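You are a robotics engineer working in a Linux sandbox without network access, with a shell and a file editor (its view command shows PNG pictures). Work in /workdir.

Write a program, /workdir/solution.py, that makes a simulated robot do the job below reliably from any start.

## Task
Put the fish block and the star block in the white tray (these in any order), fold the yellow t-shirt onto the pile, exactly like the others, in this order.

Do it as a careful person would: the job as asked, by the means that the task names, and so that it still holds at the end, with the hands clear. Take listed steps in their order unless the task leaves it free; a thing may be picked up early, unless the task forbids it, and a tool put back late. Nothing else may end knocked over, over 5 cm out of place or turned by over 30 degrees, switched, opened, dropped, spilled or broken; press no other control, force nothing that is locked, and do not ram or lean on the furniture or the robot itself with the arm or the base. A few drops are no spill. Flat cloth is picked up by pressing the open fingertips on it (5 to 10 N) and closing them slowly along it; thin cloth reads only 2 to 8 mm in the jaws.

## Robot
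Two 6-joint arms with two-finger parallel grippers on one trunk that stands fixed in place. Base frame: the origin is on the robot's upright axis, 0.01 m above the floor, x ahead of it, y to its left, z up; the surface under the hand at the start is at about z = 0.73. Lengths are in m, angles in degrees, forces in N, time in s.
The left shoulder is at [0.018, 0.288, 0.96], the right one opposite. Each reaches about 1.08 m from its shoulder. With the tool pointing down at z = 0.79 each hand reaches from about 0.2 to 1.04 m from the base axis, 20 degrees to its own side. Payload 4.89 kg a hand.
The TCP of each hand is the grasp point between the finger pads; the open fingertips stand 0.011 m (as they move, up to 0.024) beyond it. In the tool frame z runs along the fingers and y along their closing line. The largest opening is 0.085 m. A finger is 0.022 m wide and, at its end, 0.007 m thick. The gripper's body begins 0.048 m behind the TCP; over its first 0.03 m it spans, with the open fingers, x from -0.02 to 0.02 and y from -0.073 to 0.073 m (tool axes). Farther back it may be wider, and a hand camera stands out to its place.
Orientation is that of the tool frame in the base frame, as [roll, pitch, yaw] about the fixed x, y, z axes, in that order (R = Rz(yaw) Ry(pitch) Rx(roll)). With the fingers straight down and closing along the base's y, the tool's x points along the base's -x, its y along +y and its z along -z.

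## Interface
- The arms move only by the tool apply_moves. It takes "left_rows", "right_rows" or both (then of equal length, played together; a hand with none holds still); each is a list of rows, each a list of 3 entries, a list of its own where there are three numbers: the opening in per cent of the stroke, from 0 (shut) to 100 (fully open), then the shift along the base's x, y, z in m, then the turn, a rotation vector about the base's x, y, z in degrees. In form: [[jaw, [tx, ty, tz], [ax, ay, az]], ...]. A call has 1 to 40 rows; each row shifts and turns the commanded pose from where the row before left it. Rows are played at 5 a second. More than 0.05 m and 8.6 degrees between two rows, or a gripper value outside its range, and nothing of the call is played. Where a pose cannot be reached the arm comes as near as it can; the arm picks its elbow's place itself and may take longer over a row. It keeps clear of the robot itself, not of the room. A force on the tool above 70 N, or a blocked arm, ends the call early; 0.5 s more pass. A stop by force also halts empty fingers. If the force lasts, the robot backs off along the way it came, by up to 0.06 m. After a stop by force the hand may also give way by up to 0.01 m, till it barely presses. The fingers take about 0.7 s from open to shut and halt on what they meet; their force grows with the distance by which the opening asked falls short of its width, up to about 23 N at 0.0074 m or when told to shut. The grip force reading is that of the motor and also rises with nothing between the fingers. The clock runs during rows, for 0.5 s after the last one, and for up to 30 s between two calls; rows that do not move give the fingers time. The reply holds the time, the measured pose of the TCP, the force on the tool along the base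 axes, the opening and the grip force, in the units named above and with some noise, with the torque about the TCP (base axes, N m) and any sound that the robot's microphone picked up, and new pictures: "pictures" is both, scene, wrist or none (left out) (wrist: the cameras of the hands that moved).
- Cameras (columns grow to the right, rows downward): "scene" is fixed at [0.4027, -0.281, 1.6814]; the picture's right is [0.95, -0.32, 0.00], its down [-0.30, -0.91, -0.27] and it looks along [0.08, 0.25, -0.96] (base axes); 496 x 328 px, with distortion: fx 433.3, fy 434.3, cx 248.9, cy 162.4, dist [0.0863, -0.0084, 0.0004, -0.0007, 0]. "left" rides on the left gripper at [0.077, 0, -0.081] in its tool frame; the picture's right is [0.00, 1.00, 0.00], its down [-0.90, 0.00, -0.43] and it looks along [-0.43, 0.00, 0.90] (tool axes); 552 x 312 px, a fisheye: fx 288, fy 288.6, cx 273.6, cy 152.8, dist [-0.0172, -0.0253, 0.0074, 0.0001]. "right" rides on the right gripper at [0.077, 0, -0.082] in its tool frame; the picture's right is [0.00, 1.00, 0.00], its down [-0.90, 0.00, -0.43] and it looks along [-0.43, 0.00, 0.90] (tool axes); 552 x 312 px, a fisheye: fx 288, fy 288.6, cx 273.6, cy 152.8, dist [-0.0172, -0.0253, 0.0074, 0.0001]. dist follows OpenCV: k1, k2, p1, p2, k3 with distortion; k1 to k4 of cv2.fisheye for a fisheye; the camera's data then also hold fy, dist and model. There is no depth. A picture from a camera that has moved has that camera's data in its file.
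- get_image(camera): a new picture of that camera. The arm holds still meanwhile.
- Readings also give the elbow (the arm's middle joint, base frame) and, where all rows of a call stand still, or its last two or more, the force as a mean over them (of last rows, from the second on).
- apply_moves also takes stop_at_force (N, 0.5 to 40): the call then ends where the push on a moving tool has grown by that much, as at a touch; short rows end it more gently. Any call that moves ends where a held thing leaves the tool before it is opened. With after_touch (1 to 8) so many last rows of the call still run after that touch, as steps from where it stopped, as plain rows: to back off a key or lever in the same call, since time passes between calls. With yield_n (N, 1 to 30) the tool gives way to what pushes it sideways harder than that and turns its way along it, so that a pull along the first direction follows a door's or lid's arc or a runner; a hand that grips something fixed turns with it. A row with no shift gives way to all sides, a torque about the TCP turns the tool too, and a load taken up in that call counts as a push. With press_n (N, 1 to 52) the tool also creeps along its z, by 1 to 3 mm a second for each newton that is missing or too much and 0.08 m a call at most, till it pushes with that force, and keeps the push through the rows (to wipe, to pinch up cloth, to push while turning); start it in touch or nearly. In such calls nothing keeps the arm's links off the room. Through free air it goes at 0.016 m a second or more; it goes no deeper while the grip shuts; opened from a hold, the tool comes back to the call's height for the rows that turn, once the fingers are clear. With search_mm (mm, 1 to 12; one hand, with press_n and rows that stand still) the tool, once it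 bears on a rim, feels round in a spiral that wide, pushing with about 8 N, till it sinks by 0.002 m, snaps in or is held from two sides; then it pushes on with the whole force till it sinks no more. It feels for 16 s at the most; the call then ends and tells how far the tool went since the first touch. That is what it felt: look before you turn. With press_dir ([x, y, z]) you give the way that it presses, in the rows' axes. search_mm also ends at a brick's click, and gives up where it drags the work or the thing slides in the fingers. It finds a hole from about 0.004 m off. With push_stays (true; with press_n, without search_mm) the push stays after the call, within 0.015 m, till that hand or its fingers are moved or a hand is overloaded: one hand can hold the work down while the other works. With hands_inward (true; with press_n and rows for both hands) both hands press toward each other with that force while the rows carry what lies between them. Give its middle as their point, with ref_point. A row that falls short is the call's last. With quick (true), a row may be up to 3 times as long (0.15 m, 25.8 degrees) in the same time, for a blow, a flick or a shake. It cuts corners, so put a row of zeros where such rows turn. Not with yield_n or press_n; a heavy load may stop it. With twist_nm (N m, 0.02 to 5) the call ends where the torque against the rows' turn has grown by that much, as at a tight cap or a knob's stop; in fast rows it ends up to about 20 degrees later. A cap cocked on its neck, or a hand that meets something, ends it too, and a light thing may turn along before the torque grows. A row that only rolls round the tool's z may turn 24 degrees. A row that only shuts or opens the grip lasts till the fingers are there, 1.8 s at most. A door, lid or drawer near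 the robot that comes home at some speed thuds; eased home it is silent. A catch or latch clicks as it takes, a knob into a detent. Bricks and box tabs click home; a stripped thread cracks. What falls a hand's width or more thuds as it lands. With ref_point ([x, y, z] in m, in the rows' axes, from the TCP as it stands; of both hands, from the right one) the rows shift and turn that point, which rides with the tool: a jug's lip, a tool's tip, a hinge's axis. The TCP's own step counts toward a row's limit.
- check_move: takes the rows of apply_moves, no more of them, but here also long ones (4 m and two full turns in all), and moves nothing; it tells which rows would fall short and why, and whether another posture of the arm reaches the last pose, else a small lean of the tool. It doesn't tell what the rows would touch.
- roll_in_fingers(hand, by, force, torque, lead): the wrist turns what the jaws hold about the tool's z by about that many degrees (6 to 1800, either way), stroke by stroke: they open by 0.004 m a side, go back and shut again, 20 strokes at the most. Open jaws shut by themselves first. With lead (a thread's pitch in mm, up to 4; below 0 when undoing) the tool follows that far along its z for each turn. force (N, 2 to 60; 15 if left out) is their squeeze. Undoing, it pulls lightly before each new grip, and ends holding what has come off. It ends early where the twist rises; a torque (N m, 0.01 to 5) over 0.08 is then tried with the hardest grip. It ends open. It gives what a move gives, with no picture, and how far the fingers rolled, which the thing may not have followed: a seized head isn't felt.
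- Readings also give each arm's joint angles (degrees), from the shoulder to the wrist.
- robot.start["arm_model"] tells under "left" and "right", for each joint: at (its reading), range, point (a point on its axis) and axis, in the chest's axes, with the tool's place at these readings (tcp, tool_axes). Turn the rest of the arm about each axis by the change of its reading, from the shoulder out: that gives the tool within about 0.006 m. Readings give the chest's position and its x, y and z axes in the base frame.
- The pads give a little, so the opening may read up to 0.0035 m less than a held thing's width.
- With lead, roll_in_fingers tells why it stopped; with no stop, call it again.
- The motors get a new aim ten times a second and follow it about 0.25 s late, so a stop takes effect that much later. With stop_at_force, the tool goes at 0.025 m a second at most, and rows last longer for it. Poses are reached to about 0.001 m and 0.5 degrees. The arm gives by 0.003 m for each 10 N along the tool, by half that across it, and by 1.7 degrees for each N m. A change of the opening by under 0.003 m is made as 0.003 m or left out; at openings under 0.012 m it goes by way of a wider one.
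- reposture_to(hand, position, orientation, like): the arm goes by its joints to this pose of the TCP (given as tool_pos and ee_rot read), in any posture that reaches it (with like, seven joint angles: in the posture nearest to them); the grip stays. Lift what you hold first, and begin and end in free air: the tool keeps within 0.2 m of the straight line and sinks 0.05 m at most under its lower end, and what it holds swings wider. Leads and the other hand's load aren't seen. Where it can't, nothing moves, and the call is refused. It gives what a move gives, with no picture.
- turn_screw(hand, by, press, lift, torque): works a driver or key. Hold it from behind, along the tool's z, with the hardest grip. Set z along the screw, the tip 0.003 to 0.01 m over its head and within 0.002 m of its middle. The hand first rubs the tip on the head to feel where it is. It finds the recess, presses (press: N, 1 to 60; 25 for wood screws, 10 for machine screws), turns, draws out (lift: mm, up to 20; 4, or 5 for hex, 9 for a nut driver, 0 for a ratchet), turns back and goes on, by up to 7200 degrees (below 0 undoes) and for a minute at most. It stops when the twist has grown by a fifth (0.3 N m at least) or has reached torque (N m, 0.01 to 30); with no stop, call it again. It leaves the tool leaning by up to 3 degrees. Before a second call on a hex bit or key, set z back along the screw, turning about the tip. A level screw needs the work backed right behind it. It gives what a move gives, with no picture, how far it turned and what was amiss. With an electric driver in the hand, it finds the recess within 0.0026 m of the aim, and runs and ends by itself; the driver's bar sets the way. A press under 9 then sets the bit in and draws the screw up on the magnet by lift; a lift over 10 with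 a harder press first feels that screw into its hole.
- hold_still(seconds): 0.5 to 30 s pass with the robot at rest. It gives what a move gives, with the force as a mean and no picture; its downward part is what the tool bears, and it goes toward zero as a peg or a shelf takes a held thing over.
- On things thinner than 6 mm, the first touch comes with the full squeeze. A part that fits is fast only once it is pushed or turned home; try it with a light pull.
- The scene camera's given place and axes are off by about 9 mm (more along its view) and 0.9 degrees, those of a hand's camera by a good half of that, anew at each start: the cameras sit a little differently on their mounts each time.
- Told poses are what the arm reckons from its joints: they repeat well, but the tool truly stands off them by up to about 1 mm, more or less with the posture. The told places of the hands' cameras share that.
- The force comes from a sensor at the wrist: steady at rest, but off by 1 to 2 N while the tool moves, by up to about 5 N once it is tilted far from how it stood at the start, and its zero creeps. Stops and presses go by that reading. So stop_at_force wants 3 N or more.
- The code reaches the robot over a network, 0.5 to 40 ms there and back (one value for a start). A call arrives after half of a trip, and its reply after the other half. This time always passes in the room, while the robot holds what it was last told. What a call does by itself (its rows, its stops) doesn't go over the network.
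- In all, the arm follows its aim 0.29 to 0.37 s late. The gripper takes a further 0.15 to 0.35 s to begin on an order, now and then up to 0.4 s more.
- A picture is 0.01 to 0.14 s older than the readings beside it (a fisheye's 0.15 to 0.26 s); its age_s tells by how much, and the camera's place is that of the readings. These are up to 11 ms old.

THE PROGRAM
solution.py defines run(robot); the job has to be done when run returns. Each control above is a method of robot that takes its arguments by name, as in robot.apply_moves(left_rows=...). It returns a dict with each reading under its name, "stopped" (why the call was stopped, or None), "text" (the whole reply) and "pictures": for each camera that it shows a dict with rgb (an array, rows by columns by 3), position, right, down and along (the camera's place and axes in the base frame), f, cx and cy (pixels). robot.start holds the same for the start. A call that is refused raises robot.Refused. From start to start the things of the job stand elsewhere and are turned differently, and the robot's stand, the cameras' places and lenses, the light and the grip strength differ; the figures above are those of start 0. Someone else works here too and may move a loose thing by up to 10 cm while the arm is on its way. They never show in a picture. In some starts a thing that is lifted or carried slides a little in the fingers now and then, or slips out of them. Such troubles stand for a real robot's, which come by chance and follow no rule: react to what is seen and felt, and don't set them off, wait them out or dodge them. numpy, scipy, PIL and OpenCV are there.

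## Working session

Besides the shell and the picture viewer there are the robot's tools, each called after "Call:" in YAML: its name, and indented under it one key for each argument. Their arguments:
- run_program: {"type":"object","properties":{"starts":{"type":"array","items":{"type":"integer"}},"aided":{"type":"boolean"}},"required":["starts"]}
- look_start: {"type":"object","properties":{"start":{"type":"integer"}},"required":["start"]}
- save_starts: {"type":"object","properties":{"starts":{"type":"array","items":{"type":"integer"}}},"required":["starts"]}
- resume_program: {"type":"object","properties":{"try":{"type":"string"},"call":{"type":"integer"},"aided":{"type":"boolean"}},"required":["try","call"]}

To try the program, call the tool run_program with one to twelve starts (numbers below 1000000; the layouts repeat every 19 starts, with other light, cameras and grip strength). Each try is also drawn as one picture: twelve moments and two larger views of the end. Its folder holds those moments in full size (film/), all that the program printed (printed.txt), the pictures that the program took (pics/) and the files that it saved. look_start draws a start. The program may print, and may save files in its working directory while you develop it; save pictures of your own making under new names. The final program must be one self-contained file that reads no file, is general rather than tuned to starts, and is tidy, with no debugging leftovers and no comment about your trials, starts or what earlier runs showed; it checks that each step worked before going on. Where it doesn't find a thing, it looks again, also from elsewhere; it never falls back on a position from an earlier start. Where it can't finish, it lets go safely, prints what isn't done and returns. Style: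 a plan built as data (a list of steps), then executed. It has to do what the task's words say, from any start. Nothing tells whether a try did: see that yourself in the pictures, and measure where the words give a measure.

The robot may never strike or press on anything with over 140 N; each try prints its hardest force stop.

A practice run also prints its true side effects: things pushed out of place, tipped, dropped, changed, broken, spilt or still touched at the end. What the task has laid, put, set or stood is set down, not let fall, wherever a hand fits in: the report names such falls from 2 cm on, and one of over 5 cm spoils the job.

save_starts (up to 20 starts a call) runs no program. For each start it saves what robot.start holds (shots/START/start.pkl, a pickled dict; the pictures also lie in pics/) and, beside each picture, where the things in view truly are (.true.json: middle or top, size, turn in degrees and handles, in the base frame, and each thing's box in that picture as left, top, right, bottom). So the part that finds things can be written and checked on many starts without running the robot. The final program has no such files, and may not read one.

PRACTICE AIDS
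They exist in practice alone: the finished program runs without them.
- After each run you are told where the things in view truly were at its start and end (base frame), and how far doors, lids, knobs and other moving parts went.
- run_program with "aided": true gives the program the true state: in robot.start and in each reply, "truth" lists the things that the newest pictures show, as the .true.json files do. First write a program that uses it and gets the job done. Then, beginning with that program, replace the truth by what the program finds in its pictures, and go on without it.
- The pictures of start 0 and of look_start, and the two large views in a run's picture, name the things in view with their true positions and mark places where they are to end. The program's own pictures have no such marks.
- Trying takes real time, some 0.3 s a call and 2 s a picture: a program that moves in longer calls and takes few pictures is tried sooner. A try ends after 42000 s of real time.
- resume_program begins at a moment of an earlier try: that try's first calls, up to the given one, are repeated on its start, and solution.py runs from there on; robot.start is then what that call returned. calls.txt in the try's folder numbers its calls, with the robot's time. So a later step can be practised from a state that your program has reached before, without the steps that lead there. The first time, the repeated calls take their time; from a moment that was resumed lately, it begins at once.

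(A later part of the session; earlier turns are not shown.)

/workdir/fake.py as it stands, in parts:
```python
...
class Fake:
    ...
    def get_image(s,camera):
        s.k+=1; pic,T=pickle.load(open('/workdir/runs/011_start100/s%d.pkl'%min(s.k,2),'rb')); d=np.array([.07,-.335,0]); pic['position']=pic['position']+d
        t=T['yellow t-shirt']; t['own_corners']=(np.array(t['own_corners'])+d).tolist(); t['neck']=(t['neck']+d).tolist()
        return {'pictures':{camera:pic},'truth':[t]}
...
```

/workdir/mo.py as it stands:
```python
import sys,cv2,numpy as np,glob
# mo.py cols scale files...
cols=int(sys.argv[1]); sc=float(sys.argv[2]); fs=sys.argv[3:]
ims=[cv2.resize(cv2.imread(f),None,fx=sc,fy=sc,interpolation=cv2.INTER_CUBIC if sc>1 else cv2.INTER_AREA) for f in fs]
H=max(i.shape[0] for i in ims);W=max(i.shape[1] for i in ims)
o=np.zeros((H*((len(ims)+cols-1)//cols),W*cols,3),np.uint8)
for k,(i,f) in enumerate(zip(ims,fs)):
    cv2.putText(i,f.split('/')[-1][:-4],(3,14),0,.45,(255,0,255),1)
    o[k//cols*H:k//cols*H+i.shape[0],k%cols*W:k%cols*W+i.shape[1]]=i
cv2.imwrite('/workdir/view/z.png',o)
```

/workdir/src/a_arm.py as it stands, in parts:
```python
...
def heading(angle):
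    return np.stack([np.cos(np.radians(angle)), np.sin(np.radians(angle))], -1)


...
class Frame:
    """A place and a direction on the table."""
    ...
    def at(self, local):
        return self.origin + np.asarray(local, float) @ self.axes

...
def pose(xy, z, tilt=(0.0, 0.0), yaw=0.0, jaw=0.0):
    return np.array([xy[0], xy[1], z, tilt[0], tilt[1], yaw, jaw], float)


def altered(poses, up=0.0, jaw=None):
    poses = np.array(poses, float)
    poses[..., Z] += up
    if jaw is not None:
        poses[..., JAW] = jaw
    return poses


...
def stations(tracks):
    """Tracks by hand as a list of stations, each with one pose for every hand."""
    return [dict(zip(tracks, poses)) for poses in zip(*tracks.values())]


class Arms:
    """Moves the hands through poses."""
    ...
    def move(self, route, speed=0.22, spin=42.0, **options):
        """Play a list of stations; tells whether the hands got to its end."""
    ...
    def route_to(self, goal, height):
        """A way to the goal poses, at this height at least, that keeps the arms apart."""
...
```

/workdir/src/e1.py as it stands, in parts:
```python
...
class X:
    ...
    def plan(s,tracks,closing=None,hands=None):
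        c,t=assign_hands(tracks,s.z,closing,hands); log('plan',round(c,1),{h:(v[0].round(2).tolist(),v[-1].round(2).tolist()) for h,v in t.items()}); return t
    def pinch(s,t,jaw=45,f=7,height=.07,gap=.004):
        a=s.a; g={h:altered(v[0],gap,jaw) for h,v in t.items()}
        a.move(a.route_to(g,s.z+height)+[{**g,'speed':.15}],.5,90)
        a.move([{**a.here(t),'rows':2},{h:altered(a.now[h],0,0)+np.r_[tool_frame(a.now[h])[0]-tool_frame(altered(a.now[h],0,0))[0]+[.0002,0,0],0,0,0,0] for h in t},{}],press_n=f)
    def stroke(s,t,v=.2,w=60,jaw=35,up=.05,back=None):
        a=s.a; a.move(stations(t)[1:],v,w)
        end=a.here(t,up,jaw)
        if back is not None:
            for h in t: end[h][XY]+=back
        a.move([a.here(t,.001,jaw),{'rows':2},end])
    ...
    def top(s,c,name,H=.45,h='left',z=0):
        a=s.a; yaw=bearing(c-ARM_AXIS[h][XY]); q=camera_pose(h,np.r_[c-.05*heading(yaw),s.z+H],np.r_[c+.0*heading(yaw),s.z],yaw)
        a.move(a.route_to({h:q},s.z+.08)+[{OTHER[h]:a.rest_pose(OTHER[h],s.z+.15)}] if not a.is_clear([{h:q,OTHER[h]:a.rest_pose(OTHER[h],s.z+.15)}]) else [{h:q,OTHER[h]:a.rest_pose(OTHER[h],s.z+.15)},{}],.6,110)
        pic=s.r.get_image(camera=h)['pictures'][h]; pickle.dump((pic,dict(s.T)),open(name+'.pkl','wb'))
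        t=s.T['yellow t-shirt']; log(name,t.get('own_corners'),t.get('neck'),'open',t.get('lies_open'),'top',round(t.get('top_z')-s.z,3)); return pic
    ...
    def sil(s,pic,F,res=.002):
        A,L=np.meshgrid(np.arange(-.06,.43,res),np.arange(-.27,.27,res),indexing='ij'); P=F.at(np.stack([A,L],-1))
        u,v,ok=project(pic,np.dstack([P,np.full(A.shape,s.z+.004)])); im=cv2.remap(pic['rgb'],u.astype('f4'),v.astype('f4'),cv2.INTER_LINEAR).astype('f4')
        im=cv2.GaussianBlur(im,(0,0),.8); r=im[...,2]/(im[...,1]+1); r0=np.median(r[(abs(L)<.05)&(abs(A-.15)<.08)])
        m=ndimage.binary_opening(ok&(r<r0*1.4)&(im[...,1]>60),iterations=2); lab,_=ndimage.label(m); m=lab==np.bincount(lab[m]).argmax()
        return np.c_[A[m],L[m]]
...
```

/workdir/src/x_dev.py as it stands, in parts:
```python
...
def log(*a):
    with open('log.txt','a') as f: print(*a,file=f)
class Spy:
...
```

View /workdir/view/a.png

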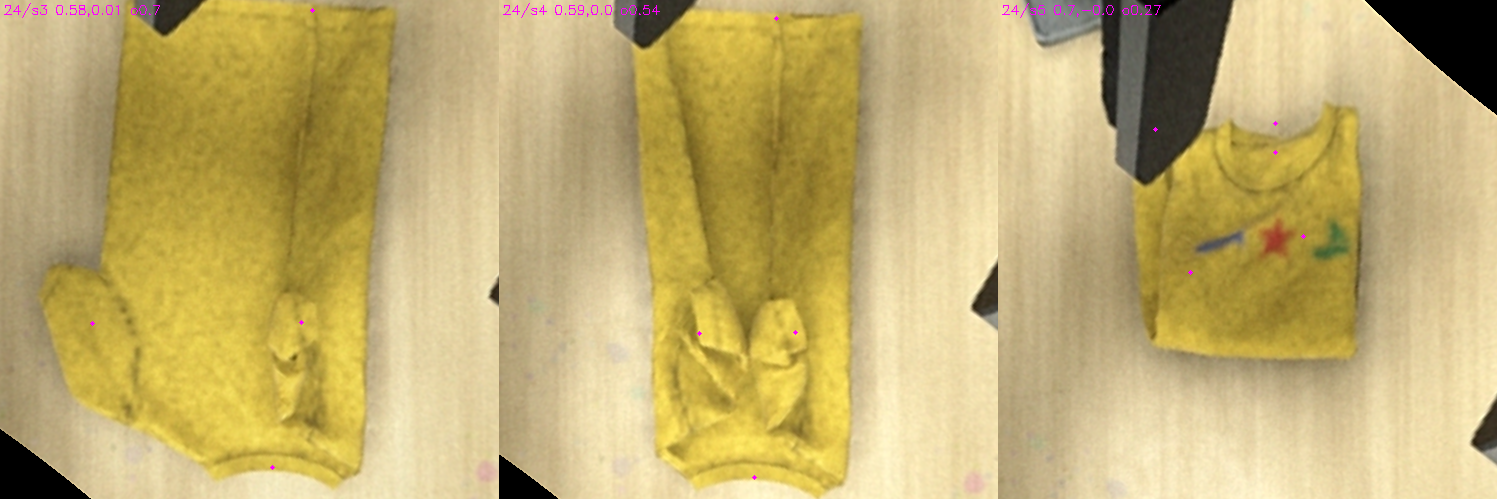

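View /workdir/view/z.png

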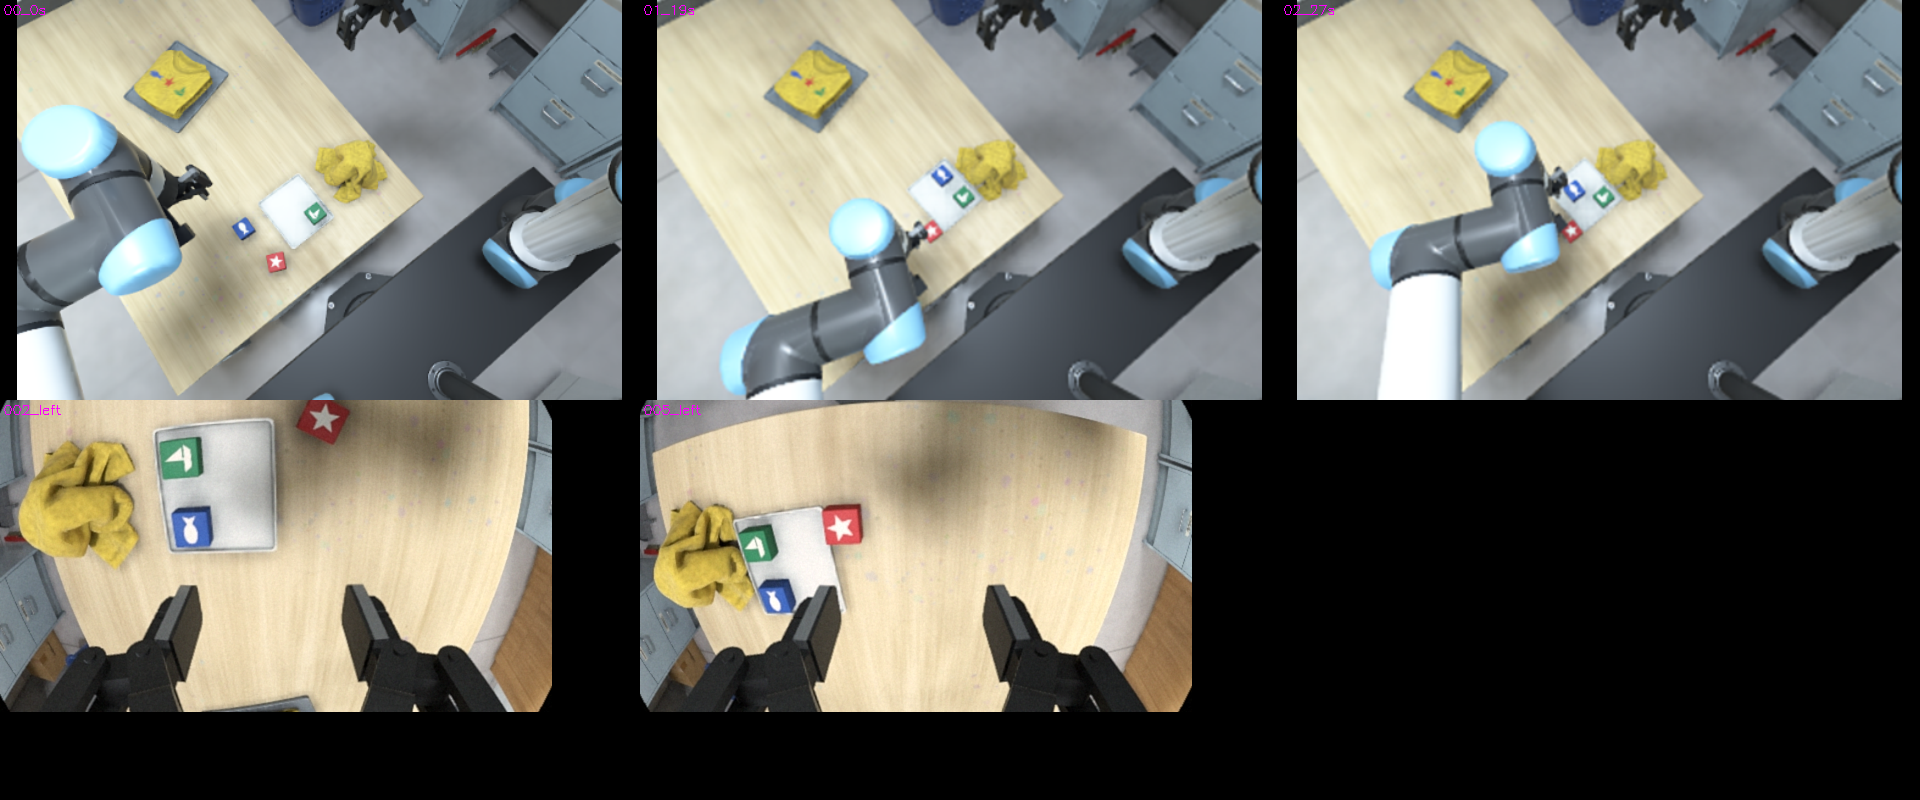

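```bash
cd /workdir
sed -n '/^def run/q;p' src/e1.py > src/e0.py; grep -n . runs/014_start24/calls.txt | sed -n '30,40p' | cut -c1-100
cat > src/e2.py <<'E'
def run(robot):
    x=X.__new__(X); x.r=Spy(robot); x.a=a=Arms(x.r); x.T=x.r.T; x.z=z=.750
    rim=np.array([1.014,.09])-.103*heading(19); h='left'
    tr=[pose(rim,z+.005),pose([.9,.3],z+.005),pose([.75,.25],z+.005,yaw=40),pose([.55,.15],z+.005,yaw=71)]
    t=x.plan([tr],[19],[h]); v=t[h]; g={h:altered(v[0],0,25)}
    a.move(a.route_to(g,z+.13)+[{**g,'speed':.15}],.5,90); a.move([{h:v[0]},{'rows':3}]); x.stroke(t,v=.15,w=30,jaw=25,up=.07)
    F=Frame(np.array([.6,0]),0); pic=x.top(np.array([.72,0]),'a'); P=x.sil(pic,F); P=P[P[:,0]<.08]
    e=np.percentile(P[:,0],3)-.002; l0,l1=np.percentile(P[:,1],[1,99]); log('edge',e,l0,l1,x.T.get('stock tray'))
    C=np.array([.55,.253]); top=z+.044
    tr=[[pose(F.at([e+IN,l]),z,[TI,0]),pose(F.at([e+.05,l]),z+.11,[TI/2,0]),pose(F.at([e+.12,l]),z+.22)]+[pose(C+[.095-u,l-(l0+l1)/2],top+hh,[TO*k,0]) for u,hh,k in((-.06,.175,0),(0,.15,0),(.09,.07,.6),(.19-IN,.014,1))] for l in(l1-SI,l0+SI)]
    t=x.plan(tr,[CL]*2); x.pinch(t,gap=.006,jaw=PJ)
    a.move(stations(t)[1:4],.2,60,pictures='both')
    x.stroke({h:v[3:] for h,v in t.items()},v=.12,back=np.array([-.02*TO/30,0]))
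    x.top(C,'b',.4)
    if BACK:
        g={h:altered(v[-1],0,25)}; a.move(a.route_to(g,z+.13)+[{**g,'speed':.15}],.5,90); a.move([{h:v[-1]},{'rows':3}]); x.stroke({h:v[::-1]},v=.12,w=30,jaw=25,up=.07)
        x.top(np.array([.9,.12]),'c',.35); log(x.T.get('stock tray'))
E
mk(){ (cat src/a_arm.py src/x_dev.py src/e0.py src/e2.py; echo "$1") > solution.py; }; mk "IN,SI,CL,TI,TO,PJ,BACK=.008,.018,0,0,0,45,1"
```

```text
30:30 91.4 s apply_moves
31:31 93.2 s apply_moves
32:32 93.2 s get_image
33:33 95.5 s apply_moves
34:34 98.8 s apply_moves
35:35 102.3 s apply_moves
36:36 104.0 s apply_moves
37:37 105.7 s apply_moves
38:38 105.7 s get_image
39:39 108.6 s apply_moves
40:40 110.7 s apply_moves
```

Call:
resume_program:
  try: "014_start24"
  call: 38
  aided: true

```text
start 24: the program ran to its end; ended at 153 s after 19 calls; force stops 0; side effects: block tray was pushed out of place; picture: runs/015_start24/film.png
truly, at the start (base frame, m): fish block middle [0.512, 0.181, 0.764], turned 179.0 degrees; white tray top [0.47, 0.035, 0.754], turned -179.0 degrees; star block middle [0.383, 0.163, 0.764], turned 156.0 degrees; yellow t-shirt middle [0.469, -0.171, 0.783], its own corners (two of the hem, then the upper outer ends) [[0.438, -0.074, 0.753], [0.434, -0.166, 0.751], [0.397, -0.24, 0.754], [0.565, -0.137, 0.751]], the middle of its top edge [0.51, -0.266, 0.76], 23% lying open; print block tray middle [0.47, 0.035, 0.755], turned -179.0 degrees; boat block middle [0.426, -0.001, 0.768], turned -179.0 degrees
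truly, at the end (base frame, m): fish block middle [0.429, 0.426, 0.768], turned 150.0 degrees; white tray top [0.405, 0.475, 0.754], turned 149.0 degrees; star block middle [0.386, 0.526, 0.768], turned 149.0 degrees; yellow t-shirt middle [0.989, 0.094, 0.798], its own corners (two of the hem, then the upper outer ends) [[1.121, 0.053, 0.81], [0.945, -0.014, 0.765], [0.944, 0.025, 0.775], [1.038, 0.139, 0.805]], the middle of its top edge [1.015, 0.007, 0.802], 32% lying open; folded yellow t-shirt middle [1.025, 0.105, 0.784], turned -158.0 degrees; folded yellow t-shirt middle [1.023, 0.106, 0.764], turned -160.0 degrees; stock tray middle [1.011, 0.099, 0.755], turned -160.0 degrees
```

```bash
cd /workdir; d=$(ls -d runs/015*); echo $d; cut -c1-260 $d/log.txt; ls $d $d/pics
```

```text
runs/015_start24
plan 5.6 {'left': ([0.92, 0.06, 0.76, 5.52, -2.34, -71.0, 0.0], [0.55, 0.15, 0.76, 0.0, 0.0, 0.0, 0.0])}
#1 t=108.2 real 3 l [0.914 0.056 0.78 ] F [-0.2, 0.5, 0.7] w 0.0208
#2 t=110.0 real 3 l [0.914 0.057 0.78 ] F [1.1, 0.1, 0.7] w 0.004
#3 t=115.5 real 12 l [0.55 0.15 0.78] F [2.2, 0.6, 2.9] w 0.004
#4 t=117.5 real 3 l [0.55  0.15  0.849] F [-0.1, -0.4, 0.4] w 0.0208
#5 t=119.3 real 2 l [0.715 0.003 1.097] F [0.1, -0.4, 0.6] w 0.0852 r [ 0.501 -0.421  0.924] F [0.4, -0.4, 0.0] w 0.03
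#6 picture left
a [[0.796, 0.074, 0.768], [0.778, -0.022, 0.759], [0.711, -0.044, 0.758], [0.682, 0.046, 0.763]] [0.801, -0.022, 0.752] open 0.27 top 0.052
edge 0.01800000000000007 -0.08599999999999985 0.0800000000000003 {'name': 'stock tray', 'centre': [0.549, 0.253, 0.755], 'size': [0.21, 0.25, 0.011], 'yaw': -90.0, 'tilt': 0, 'foot_top_z': [0.75, 0.761]}
plan 4.5 {'left': ([0.63, 0.06, 0.75, 0.0, 0.0, -90.0, 0.0], [0.46, 0.32, 0.81, 0.0, 0.0, -90.0, 0.0]), 'right': ([0.63, -0.07, 0.75, 0.0, 0.0, 90.0, 0.0], [0.46, 0.19, 0.81, 0.0, 0.0, 90.0, 0.0])}
#7 t=121.7 real 10 l [0.627 0.062 0.78 ] F [-0.5, 0.4, 7.4] w 0.0392 r [ 0.627 -0.068  0.78 ] F [-0.1, 0.1, 5.2] w 0.038
#8 t=123.7 real 34 l [0.627 0.061 0.782] F [2.0, -0.8, 7.5] w 0.006 r [ 0.627 -0.068  0.782] F [-0.8, -0.1, 8.2] w 0.0028
#9 t=127.2 real 52 l [0.704 0.319 0.99 ] F [0.2, -0.3, 0.0] w 0.0052 r [0.703 0.186 0.991] F [0.6, 0.2, -0.3] w 0.0024
#10 t=130.7 real 61 l [0.462 0.319 0.83 ] F [2.0, -0.5, 2.4] w 0.0056 r [0.463 0.188 0.83 ] F [0.9, 0.6, 1.3] w 0.0024
#11 t=132.7 real 27 l [0.462 0.319 0.878] F [0.1, -0.3, -0.2] w 0.0296 r [0.463 0.188 0.878] F [0.1, 0.2, 0.7] w 0.0296
#12 t=134.8 real 2 l [0.547 0.255 1.046] F [-0.2, -1.4, -0.3] w 0.0852 r [ 0.499 -0.42   0.92 ] F [-0.3, 0.3, 0.0] w 0.0296
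#13 picture left
b [[0.634, 0.339, 0.807], [0.631, 0.156, 0.77], [0.592, 0.165, 0.789], [0.52, 0.303, 0.806]] [0.631, 0.25, 0.802] open 0.32 top 0.077
#14 t=137.1 real 15 l [0.55  0.15  0.782] F [-1.9, -3.7, 16.5] w 0.0212
#15 t=143.3 real 129 l [0.55  0.151 0.781] F [-0.3, 2.6, 13.8] w 0.0068
#16 t=149.6 real 136 l [0.914 0.06  0.781] F [-0.6, 5.2, 8.1] w 0.0068
#17 t=151.2 real 29 l [0.913 0.058 0.847] F [0.0, 0.5, 0.1] w 0.0208
#18 t=153.0 real 4 l [0.894 0.122 0.996] F [0.2, 0.6, 0.7] w 0.0852 r [ 0.5  -0.42  0.92] F [0.8, 0.5, 0.3] w 0.0296
#19 picture left
c [[1.121, 0.053, 0.81], [0.945, -0.014, 0.765], [0.944, 0.025, 0.775], [1.038, 0.139, 0.805]] [1.015, 0.007, 0.802] open 0.32 top 0.082
{'name': 'stock tray', 'centre': [1.011, 0.099, 0.755], 'size': [0.21, 0.25, 0.011], 'yaw': -160.0, 'tilt': 0, 'foot_top_z': [0.75, 0.761]}
runs/015_start24:
a.pkl
b.pkl
c.pkl
calls.txt
film
film.png
log.txt
p006.pkl
p013.pkl
p019.pkl
pics
printed.txt
solution.py

runs/015_start24/pics:
053_left.json
053_left.png
061_left.json
061_left.png
065_left.json
065_left.png
065_right.json
065_right.png
065_scene.json
065_scene.png
070_left.json
070_left.png
078_left.json
078_left.png
```

```bash
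cd /workdir && python3 mo.py 3 1.15 runs/015_start24/pics/0[67]*.png
```

```text
(no output)
```

View /workdir/view/z.png

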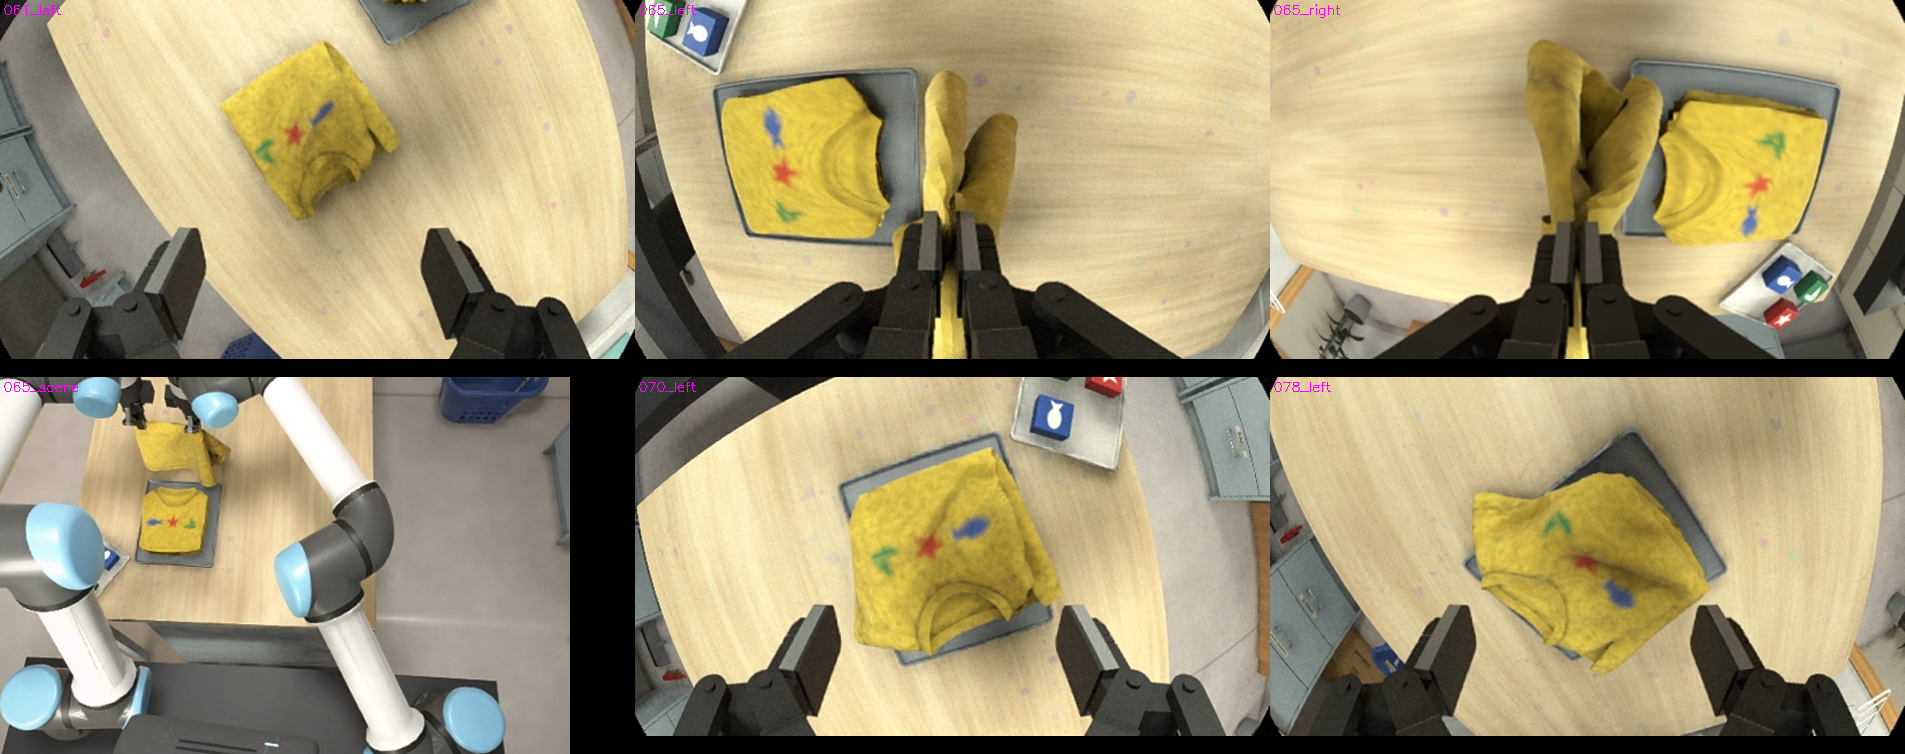

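```bash
cd /workdir
python3 mo.py 4 .7 runs/015_start24/film/0[0-7]*.png
```

```text
(no output)
```

View /workdir/view/z.png

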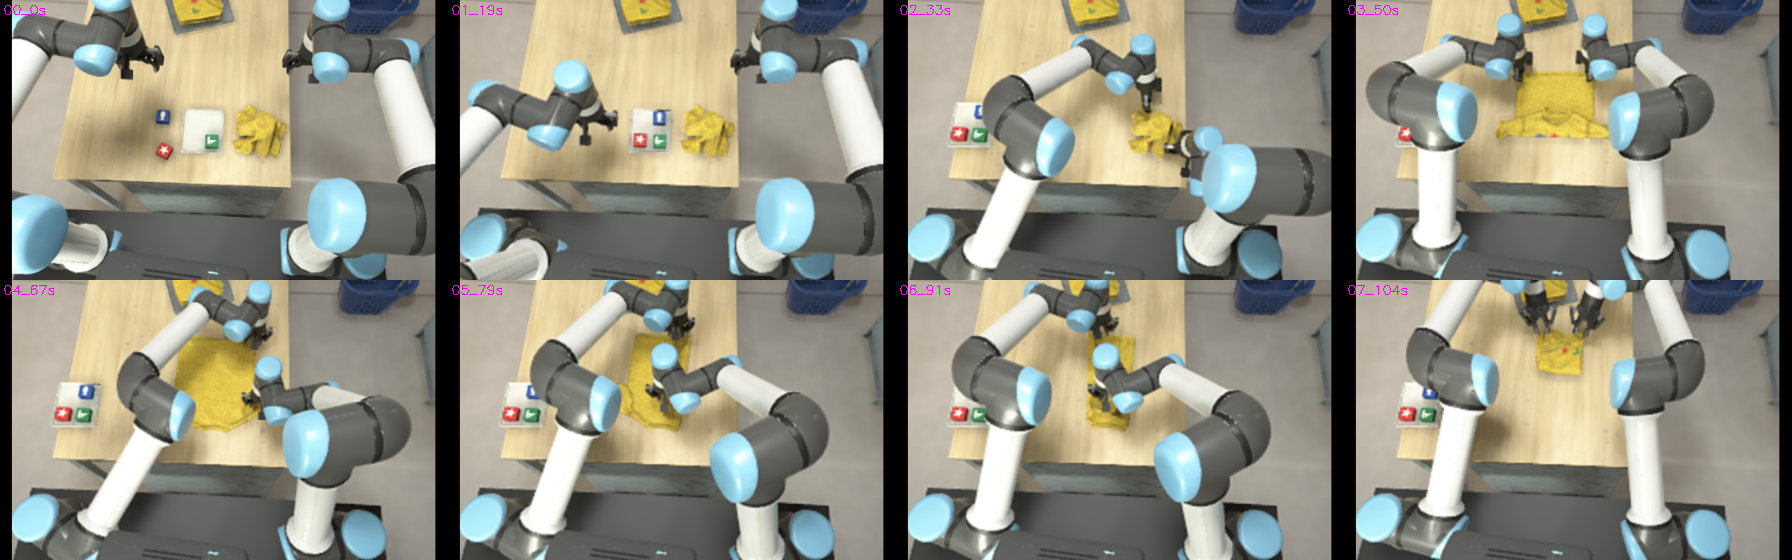

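```bash
cd /workdir && cat > src/e2.py <<'E'
def run(robot):
    x=X.__new__(X); x.r=Spy(robot); x.a=a=Arms(x.r); x.T=x.r.T; x.z=z=.750
    h='left'; C=np.array([.475,-.003]); top=z+.044
    tr=[pose(Frame(np.array(c),-71+y).at([-.123,-.075]),z+.005,yaw=y) for c,y in(((1.014,.09),0),((.99,.18),35),((.95,.25),71),((.475,.23),71),(C,71))]
    t=x.plan([tr],[-71],[h]); v=t[h]; g={h:altered(v[0],0,22)}
    if FETCH:
        a.move(a.route_to(g,z+.13)+[{**g,'speed':.15}],.5,90); a.move([{h:v[0]},{'rows':3}]); x.stroke(t,v=.15,w=30,jaw=18,up=.07)
        x.top(C,'a')
    F=Frame(np.array([.6,0]),0); e,l0,l1=.018,-.086,.080
    tr=[[pose(F.at([e+IN,l]),z,[TI,0]),pose(F.at([e+.015,l]),z+.04,[TO/2,0])]+[pose(C+[.095-u,l-(l0+l1)/2],top+hh,[TO,0]) for u,hh in((-.02,.03),(.09,.025),(.19-IN,.014))] for l in(l1-SI,l0+SI)]
    t=x.plan(tr,[CL]*2); x.pinch(t,gap=.008,jaw=PJ)
    x.stroke(t,v=.1,back=np.array([-.02*TO/30,0]))
    x.top(C,'b',.4); log(x.T['stock tray'],x.T['folded yellow t-shirt'])
    if BACK:
        g={h:altered(v[-1],0,18)}; a.move(a.route_to(g,z+.13)+[{**g,'speed':.15}],.5,90); a.move([{h:v[-1]},{'rows':3}]); x.stroke({h:v[::-1]},v=.12,w=30,jaw=18,up=.07)
        x.top(np.array([.9,.12]),'c',.35); log(x.T['stock tray'],x.T['folded yellow t-shirt'])
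E
cat > mk.sh <<'E'
#!/bin/bash
# mk.sh expfile "assignments"
cd /workdir; (cat src/a_arm.py src/x_dev.py src/e0.py src/$1; echo "$2") > solution.py
E
chmod +x mk.sh; ./mk.sh e2.py "IN,SI,CL,TI,TO,PJ,FETCH,BACK=.008,.018,0,0,25,45,1,1"
```

```text
(no output)
```

Call:
resume_program:
  try: "014_start24"
  call: 38
  aided: true

```text
start 24: the program ran to its end; ended at 153 s after 19 calls; force stops 0; side effects: block tray was pushed out of place; tee board was pushed out of place; picture: runs/016_start24/film.png
truly, at the start (base frame, m): fish block middle [0.512, 0.181, 0.764], turned 179.0 degrees; white tray top [0.47, 0.035, 0.754], turned -179.0 degrees; star block middle [0.383, 0.163, 0.764], turned 156.0 degrees; yellow t-shirt middle [0.469, -0.171, 0.783], its own corners (two of the hem, then the upper outer ends) [[0.438, -0.074, 0.753], [0.434, -0.166, 0.751], [0.397, -0.24, 0.754], [0.565, -0.137, 0.751]], the middle of its top edge [0.51, -0.266, 0.76], 23% lying open; print block tray middle [0.47, 0.035, 0.755], turned -179.0 degrees; boat block middle [0.426, -0.001, 0.768], turned -179.0 degrees
truly, at the end (base frame, m): fish block middle [0.514, 0.456, 0.768], turned -179.0 degrees; white tray top [0.47, 0.486, 0.754], turned -179.0 degrees; star block middle [0.426, 0.519, 0.768], turned -179.0 degrees; yellow t-shirt middle [1.016, 0.221, 0.806], its own corners (two of the hem, then the upper outer ends) [[1.117, 0.32, 0.777], [1.121, 0.198, 0.807], [1.038, 0.177, 0.803], [0.992, 0.274, 0.81]], the middle of its top edge [1.089, 0.204, 0.804], 31% lying open; folded yellow t-shirt middle [1.027, 0.224, 0.784], turned -99.0 degrees; folded yellow t-shirt middle [1.064, 0.217, 0.764], turned -99.0 degrees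; stock tray middle [1.052, 0.214, 0.755], turned -101.0 degrees
```

```bash
cd /workdir; d=$(ls -d runs/016*); cut -c1-330 $d/log.txt | tail -17; python3 mo.py 3 1.15 $d/pics/0[67]*.png
```

```text
#7 t=124.5 real 11 l [0.627 0.062 0.781] F [-0.1, 0.6, 4.4] w 0.038 r [ 0.627 -0.068  0.781] F [0.3, 0.7, 2.8] w 0.038
#8 t=126.5 real 38 l [0.627 0.062 0.782] F [1.4, -1.7, 7.3] w 0.0056 r [ 0.627 -0.068  0.782] F [-1.0, -0.6, 6.8] w 0.0032
#9 t=130.4 real 64 l [0.377 0.062 0.83 ] F [1.3, 2.0, 1.9] w 0.0048 r [ 0.378 -0.069  0.83 ] F [1.0, 0.1, -1.0] w 0.0028
#10 t=132.2 real 14 l [0.361 0.062 0.884] F [0.2, 2.4, 1.3] w 0.03 r [ 0.362 -0.069  0.885] F [0.8, 0.1, -0.4] w 0.0296
#11 t=134.2 real 1 l [ 0.473 -0.001  1.046] F [0.7, -2.1, 0.0] w 0.0852 r [ 0.5   -0.421  0.92 ] F [0.7, 0.5, 0.1] w 0.0296
#12 picture left
b [[0.562, 0.087, 0.789], [0.552, -0.017, 0.798], [0.483, -0.044, 0.803], [0.448, 0.049, 0.807]] [0.557, -0.017, 0.799] open 0.29 top 0.079
{'name': 'stock tray', 'centre': [0.475, -0.002, 0.755], 'size': [0.21, 0.25, 0.011], 'yaw': -90.0, 'tilt': 0, 'foot_top_z': [0.75, 0.761]} {'name': 'folded yellow t-shirt', 'centre': [0.473, -0.003, 0.764], 'size': [0.18, 0.199, 0.02], 'yaw': -90.0, 'tilt': 0, 'foot_top_z': [0.751, 0.776]}
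#13 t=136.7 real 8 l [ 0.353 -0.079  0.785] F [1.7, -0.4, 21.6] w 0.02
#14 t=138.2 real 15 l [ 0.35  -0.078  0.776] F [-1.7, -0.7, 17.9] w 0.0164
#15 t=146.8 real 75 l [0.883 0.188 0.778] F [-7.5, 2.2, 17.6] w 0.0
#16 t=147.8 real 10 l [0.9   0.185 0.773] F [-5.7, 2.0, 9.7] w 0.0
#17 t=150.7 real 23 l [0.902 0.184 0.84 ] F [0.7, 0.1, 0.2] w 0.0148
#18 t=153.2 real 2 l [0.897 0.121 0.994] F [-0.1, 0.3, 0.7] w 0.0852 r [ 0.5   -0.421  0.92 ] F [0.9, 0.1, 0.0] w 0.0296
#19 picture left
c [[1.117, 0.32, 0.777], [1.121, 0.198, 0.807], [1.038, 0.177, 0.803], [0.992, 0.274, 0.81]] [1.089, 0.204, 0.804] open 0.31 top 0.083
{'name': 'stock tray', 'centre': [1.052, 0.214, 0.755], 'size': [0.21, 0.25, 0.011], 'yaw': -101.0, 'tilt': 0, 'foot_top_z': [0.75, 0.761]} {'name': 'folded yellow t-shirt', 'centre': [1.064, 0.217, 0.764], 'size': [0.18, 0.199, 0.02], 'yaw': -99.0, 'tilt': 0, 'foot_top_z': [0.751, 0.776]}
```

View /workdir/view/z.png

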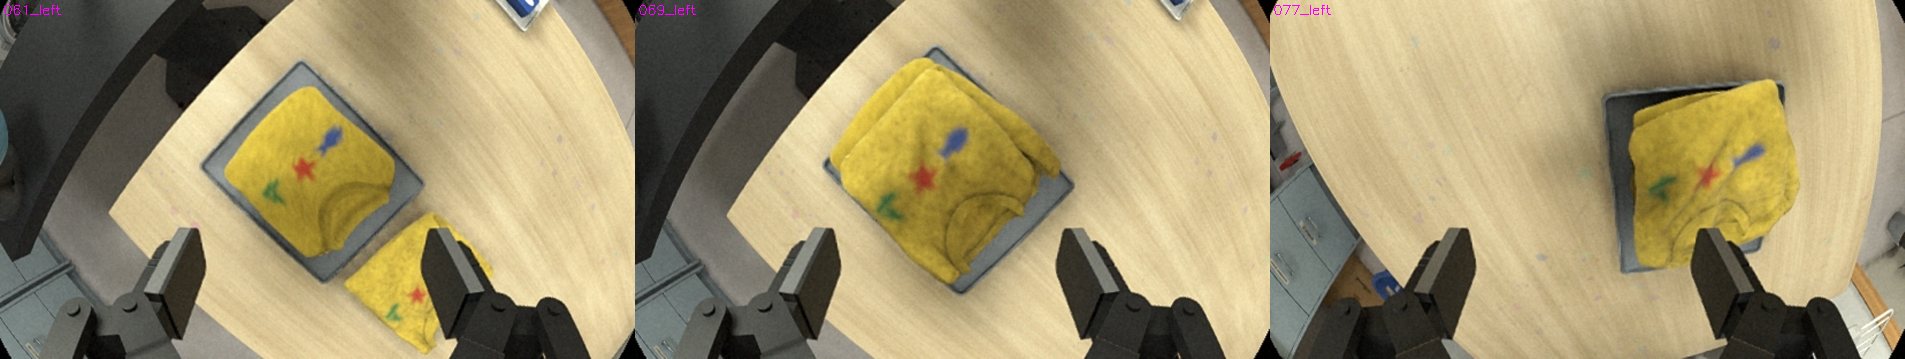

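```bash
cd /workdir; python3 - <<'E'
s=open('src/e2.py').read()
s=s.replace("pose(F.at([e+.015,l]),z+.04,[TO/2,0])]","]").replace("for u,hh in((-.02,.03),(.09,.025),(.19-IN,.014))","for u,hh in WAY")
s=s.replace("x.top(C,'b',.4); log(x.T['stock tray'],x.T['folded yellow t-shirt'])","x.top(C,'b',.4); log([(t['centre'],t['yaw']) for t in x.r.get_image(camera='left')['truth'] if t['name'][:4] in('fold','stoc')])")
open('src/e2.py','w').write(s)
E
./mk.sh e2.py "IN,SI,CL,TI,TO,PJ,FETCH,BACK=.012,.022,0,0,15,55,1,0; WAY=((-.055,.03),(-.03,.10),(.04,.11),(.11,.075),(.178,.016))"
```

```text
(no output)
```

Call:
resume_program:
  try: "014_start24"
  call: 38
  aided: true

```text
start 24: the program ran to its end; ended at 135 s after 13 calls; force stops 0; side effects: block tray was pushed out of place; tee board was pushed out of place; picture: runs/017_start24/film.png
truly, at the start (base frame, m): fish block middle [0.512, 0.181, 0.764], turned 179.0 degrees; white tray top [0.47, 0.035, 0.754], turned -179.0 degrees; star block middle [0.383, 0.163, 0.764], turned 156.0 degrees; yellow t-shirt middle [0.469, -0.171, 0.783], its own corners (two of the hem, then the upper outer ends) [[0.438, -0.074, 0.753], [0.434, -0.166, 0.751], [0.397, -0.24, 0.754], [0.565, -0.137, 0.751]], the middle of its top edge [0.51, -0.266, 0.76], 23% lying open; print block tray middle [0.47, 0.035, 0.755], turned -179.0 degrees; boat block middle [0.426, -0.001, 0.768], turned -179.0 degrees
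truly, at the end (base frame, m): fish block middle [0.514, 0.456, 0.768], turned -179.0 degrees; white tray top [0.47, 0.486, 0.754], turned -179.0 degrees; star block middle [0.426, 0.519, 0.768], turned -179.0 degrees; yellow t-shirt middle [0.46, -0.002, 0.807], its own corners (two of the hem, then the upper outer ends) [[0.557, 0.092, 0.807], [0.546, -0.016, 0.804], [0.475, -0.042, 0.803], [0.442, 0.049, 0.808]], the middle of its top edge [0.553, -0.018, 0.804], 29% lying open; folded yellow t-shirt middle [0.476, -0.001, 0.784], turned -88.0 degrees; folded yellow t-shirt middle [0.475, -0.005, 0.764], turned -89.0 degrees; stock tray middle [0.477, -0.004, 0.755], turned -89.0 degrees
```

```bash
cd /workdir && ./mk.sh e2.py "IN,SI,CL,TI,TO,PJ,FETCH,BACK=.012,.022,0,20,15,55,1,0; WAY=((-.08,.06),(-.11,.18),(-.03,.21),(.02,.2),(.04,.15),(.11,.075),(.178,.016))"
```

```text
(no output)
```

Call:
resume_program:
  try: "014_start24"
  call: 38
  aided: true

```text
start 24: the program ran to its end; ended at 139 s after 13 calls; force stops 0; side effects: block tray was pushed out of place; tee board was pushed out of place; picture: runs/018_start24/film.png
truly, at the start (base frame, m): fish block middle [0.512, 0.181, 0.764], turned 179.0 degrees; white tray top [0.47, 0.035, 0.754], turned -179.0 degrees; star block middle [0.383, 0.163, 0.764], turned 156.0 degrees; yellow t-shirt middle [0.469, -0.171, 0.783], its own corners (two of the hem, then the upper outer ends) [[0.438, -0.074, 0.753], [0.434, -0.166, 0.751], [0.397, -0.24, 0.754], [0.565, -0.137, 0.751]], the middle of its top edge [0.51, -0.266, 0.76], 23% lying open; print block tray middle [0.47, 0.035, 0.755], turned -179.0 degrees; boat block middle [0.426, -0.001, 0.768], turned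 -179.0 degrees
truly, at the end (base frame, m): fish block middle [0.514, 0.456, 0.768], turned -179.0 degrees; white tray top [0.47, 0.486, 0.754], turned -179.0 degrees; star block middle [0.426, 0.519, 0.768], turned -179.0 degrees; yellow t-shirt middle [0.457, -0.006, 0.807], its own corners (two of the hem, then the upper outer ends) [[0.558, 0.086, 0.811], [0.535, -0.041, 0.812], [0.479, -0.044, 0.803], [0.451, 0.048, 0.808]], the middle of its top edge [0.548, -0.021, 0.805], 28% lying open; folded yellow t-shirt middle [0.49, -0.001, 0.784], turned -87.0 degrees; folded yellow t-shirt middle [0.489, -0.004, 0.764], turned -89.0 degrees; stock tray middle [0.491, -0.004, 0.755], turned -88.0 degrees
```

```bash
cd /workdir; for d in runs/01[78]*; do cut -c1-230 $d/log.txt | tail -9 | grep -v picture; done; python3 mo.py 2 1.5 runs/01[78]*/pics/069*.png
```

```text
#7 t=124.4 real 13 l [0.631 0.058 0.78 ] F [0.1, 0.3, 4.3] w 0.0472 r [ 0.631 -0.064  0.78 ] F [0.7, 0.2, 1.8] w 0.0476
#8 t=126.7 real 44 l [0.631 0.058 0.781] F [0.6, -1.7, 7.4] w 0.0072 r [ 0.631 -0.064  0.782] F [0.1, -0.2, 7.6] w 0.0064
#9 t=131.5 real 83 l [0.385 0.059 0.831] F [1.0, 0.7, 1.6] w 0.0064 r [ 0.386 -0.065  0.832] F [0.9, 0.7, -0.2] w 0.006
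#10 t=133.2 real 27 l [0.376 0.059 0.884] F [0.8, 1.8, 0.8] w 0.0296 r [ 0.376 -0.065  0.885] F [0.4, 0.5, -0.9] w 0.03
#11 t=135.1 real 2 l [ 0.472 -0.001  1.046] F [0.1, -1.5, -0.3] w 0.0852 r [ 0.5   -0.421  0.92 ] F [0.6, 0.6, 0.4] w 0.03
b [[0.557, 0.092, 0.807], [0.546, -0.016, 0.804], [0.475, -0.042, 0.803], [0.442, 0.049, 0.808]] [0.553, -0.018, 0.804] open 0.29 top 0.077
[([0.476, -0.001, 0.784], -88.0), ([0.475, -0.005, 0.764], -89.0), ([0.477, -0.004, 0.755], -89.0)]
#7 t=124.9 real 9 l [0.624 0.058 0.787] F [0.7, 2.0, 1.9] w 0.0472 r [ 0.624 -0.064  0.788] F [0.4, 0.1, 0.2] w 0.048
#8 t=128.1 real 68 l [0.625 0.058 0.782] F [-0.9, 1.0, 5.3] w 0.0064 r [ 0.627 -0.064  0.783] F [0.0, -0.3, 7.4] w 0.0076
#9 t=135.7 real 132 l [0.386 0.058 0.832] F [1.0, 1.0, 1.9] w 0.0064 r [ 0.385 -0.065  0.832] F [1.1, -0.1, 1.5] w 0.0072
#10 t=137.3 real 26 l [0.376 0.058 0.884] F [-0.1, 1.6, 1.2] w 0.0296 r [ 0.375 -0.065  0.884] F [1.1, 0.5, -0.1] w 0.0292
#11 t=139.2 real 7 l [ 0.473 -0.001  1.046] F [0.3, -1.1, 0.5] w 0.0852 r [ 0.499 -0.42   0.919] F [0.7, 0.6, 0.3] w 0.0292
b [[0.558, 0.086, 0.811], [0.535, -0.041, 0.812], [0.479, -0.044, 0.803], [0.451, 0.048, 0.808]] [0.548, -0.021, 0.805] open 0.28 top 0.078
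[([0.49, -0.001, 0.784], -87.0), ([0.489, -0.004, 0.764], -89.0), ([0.491, -0.004, 0.755], -88.0)]
```

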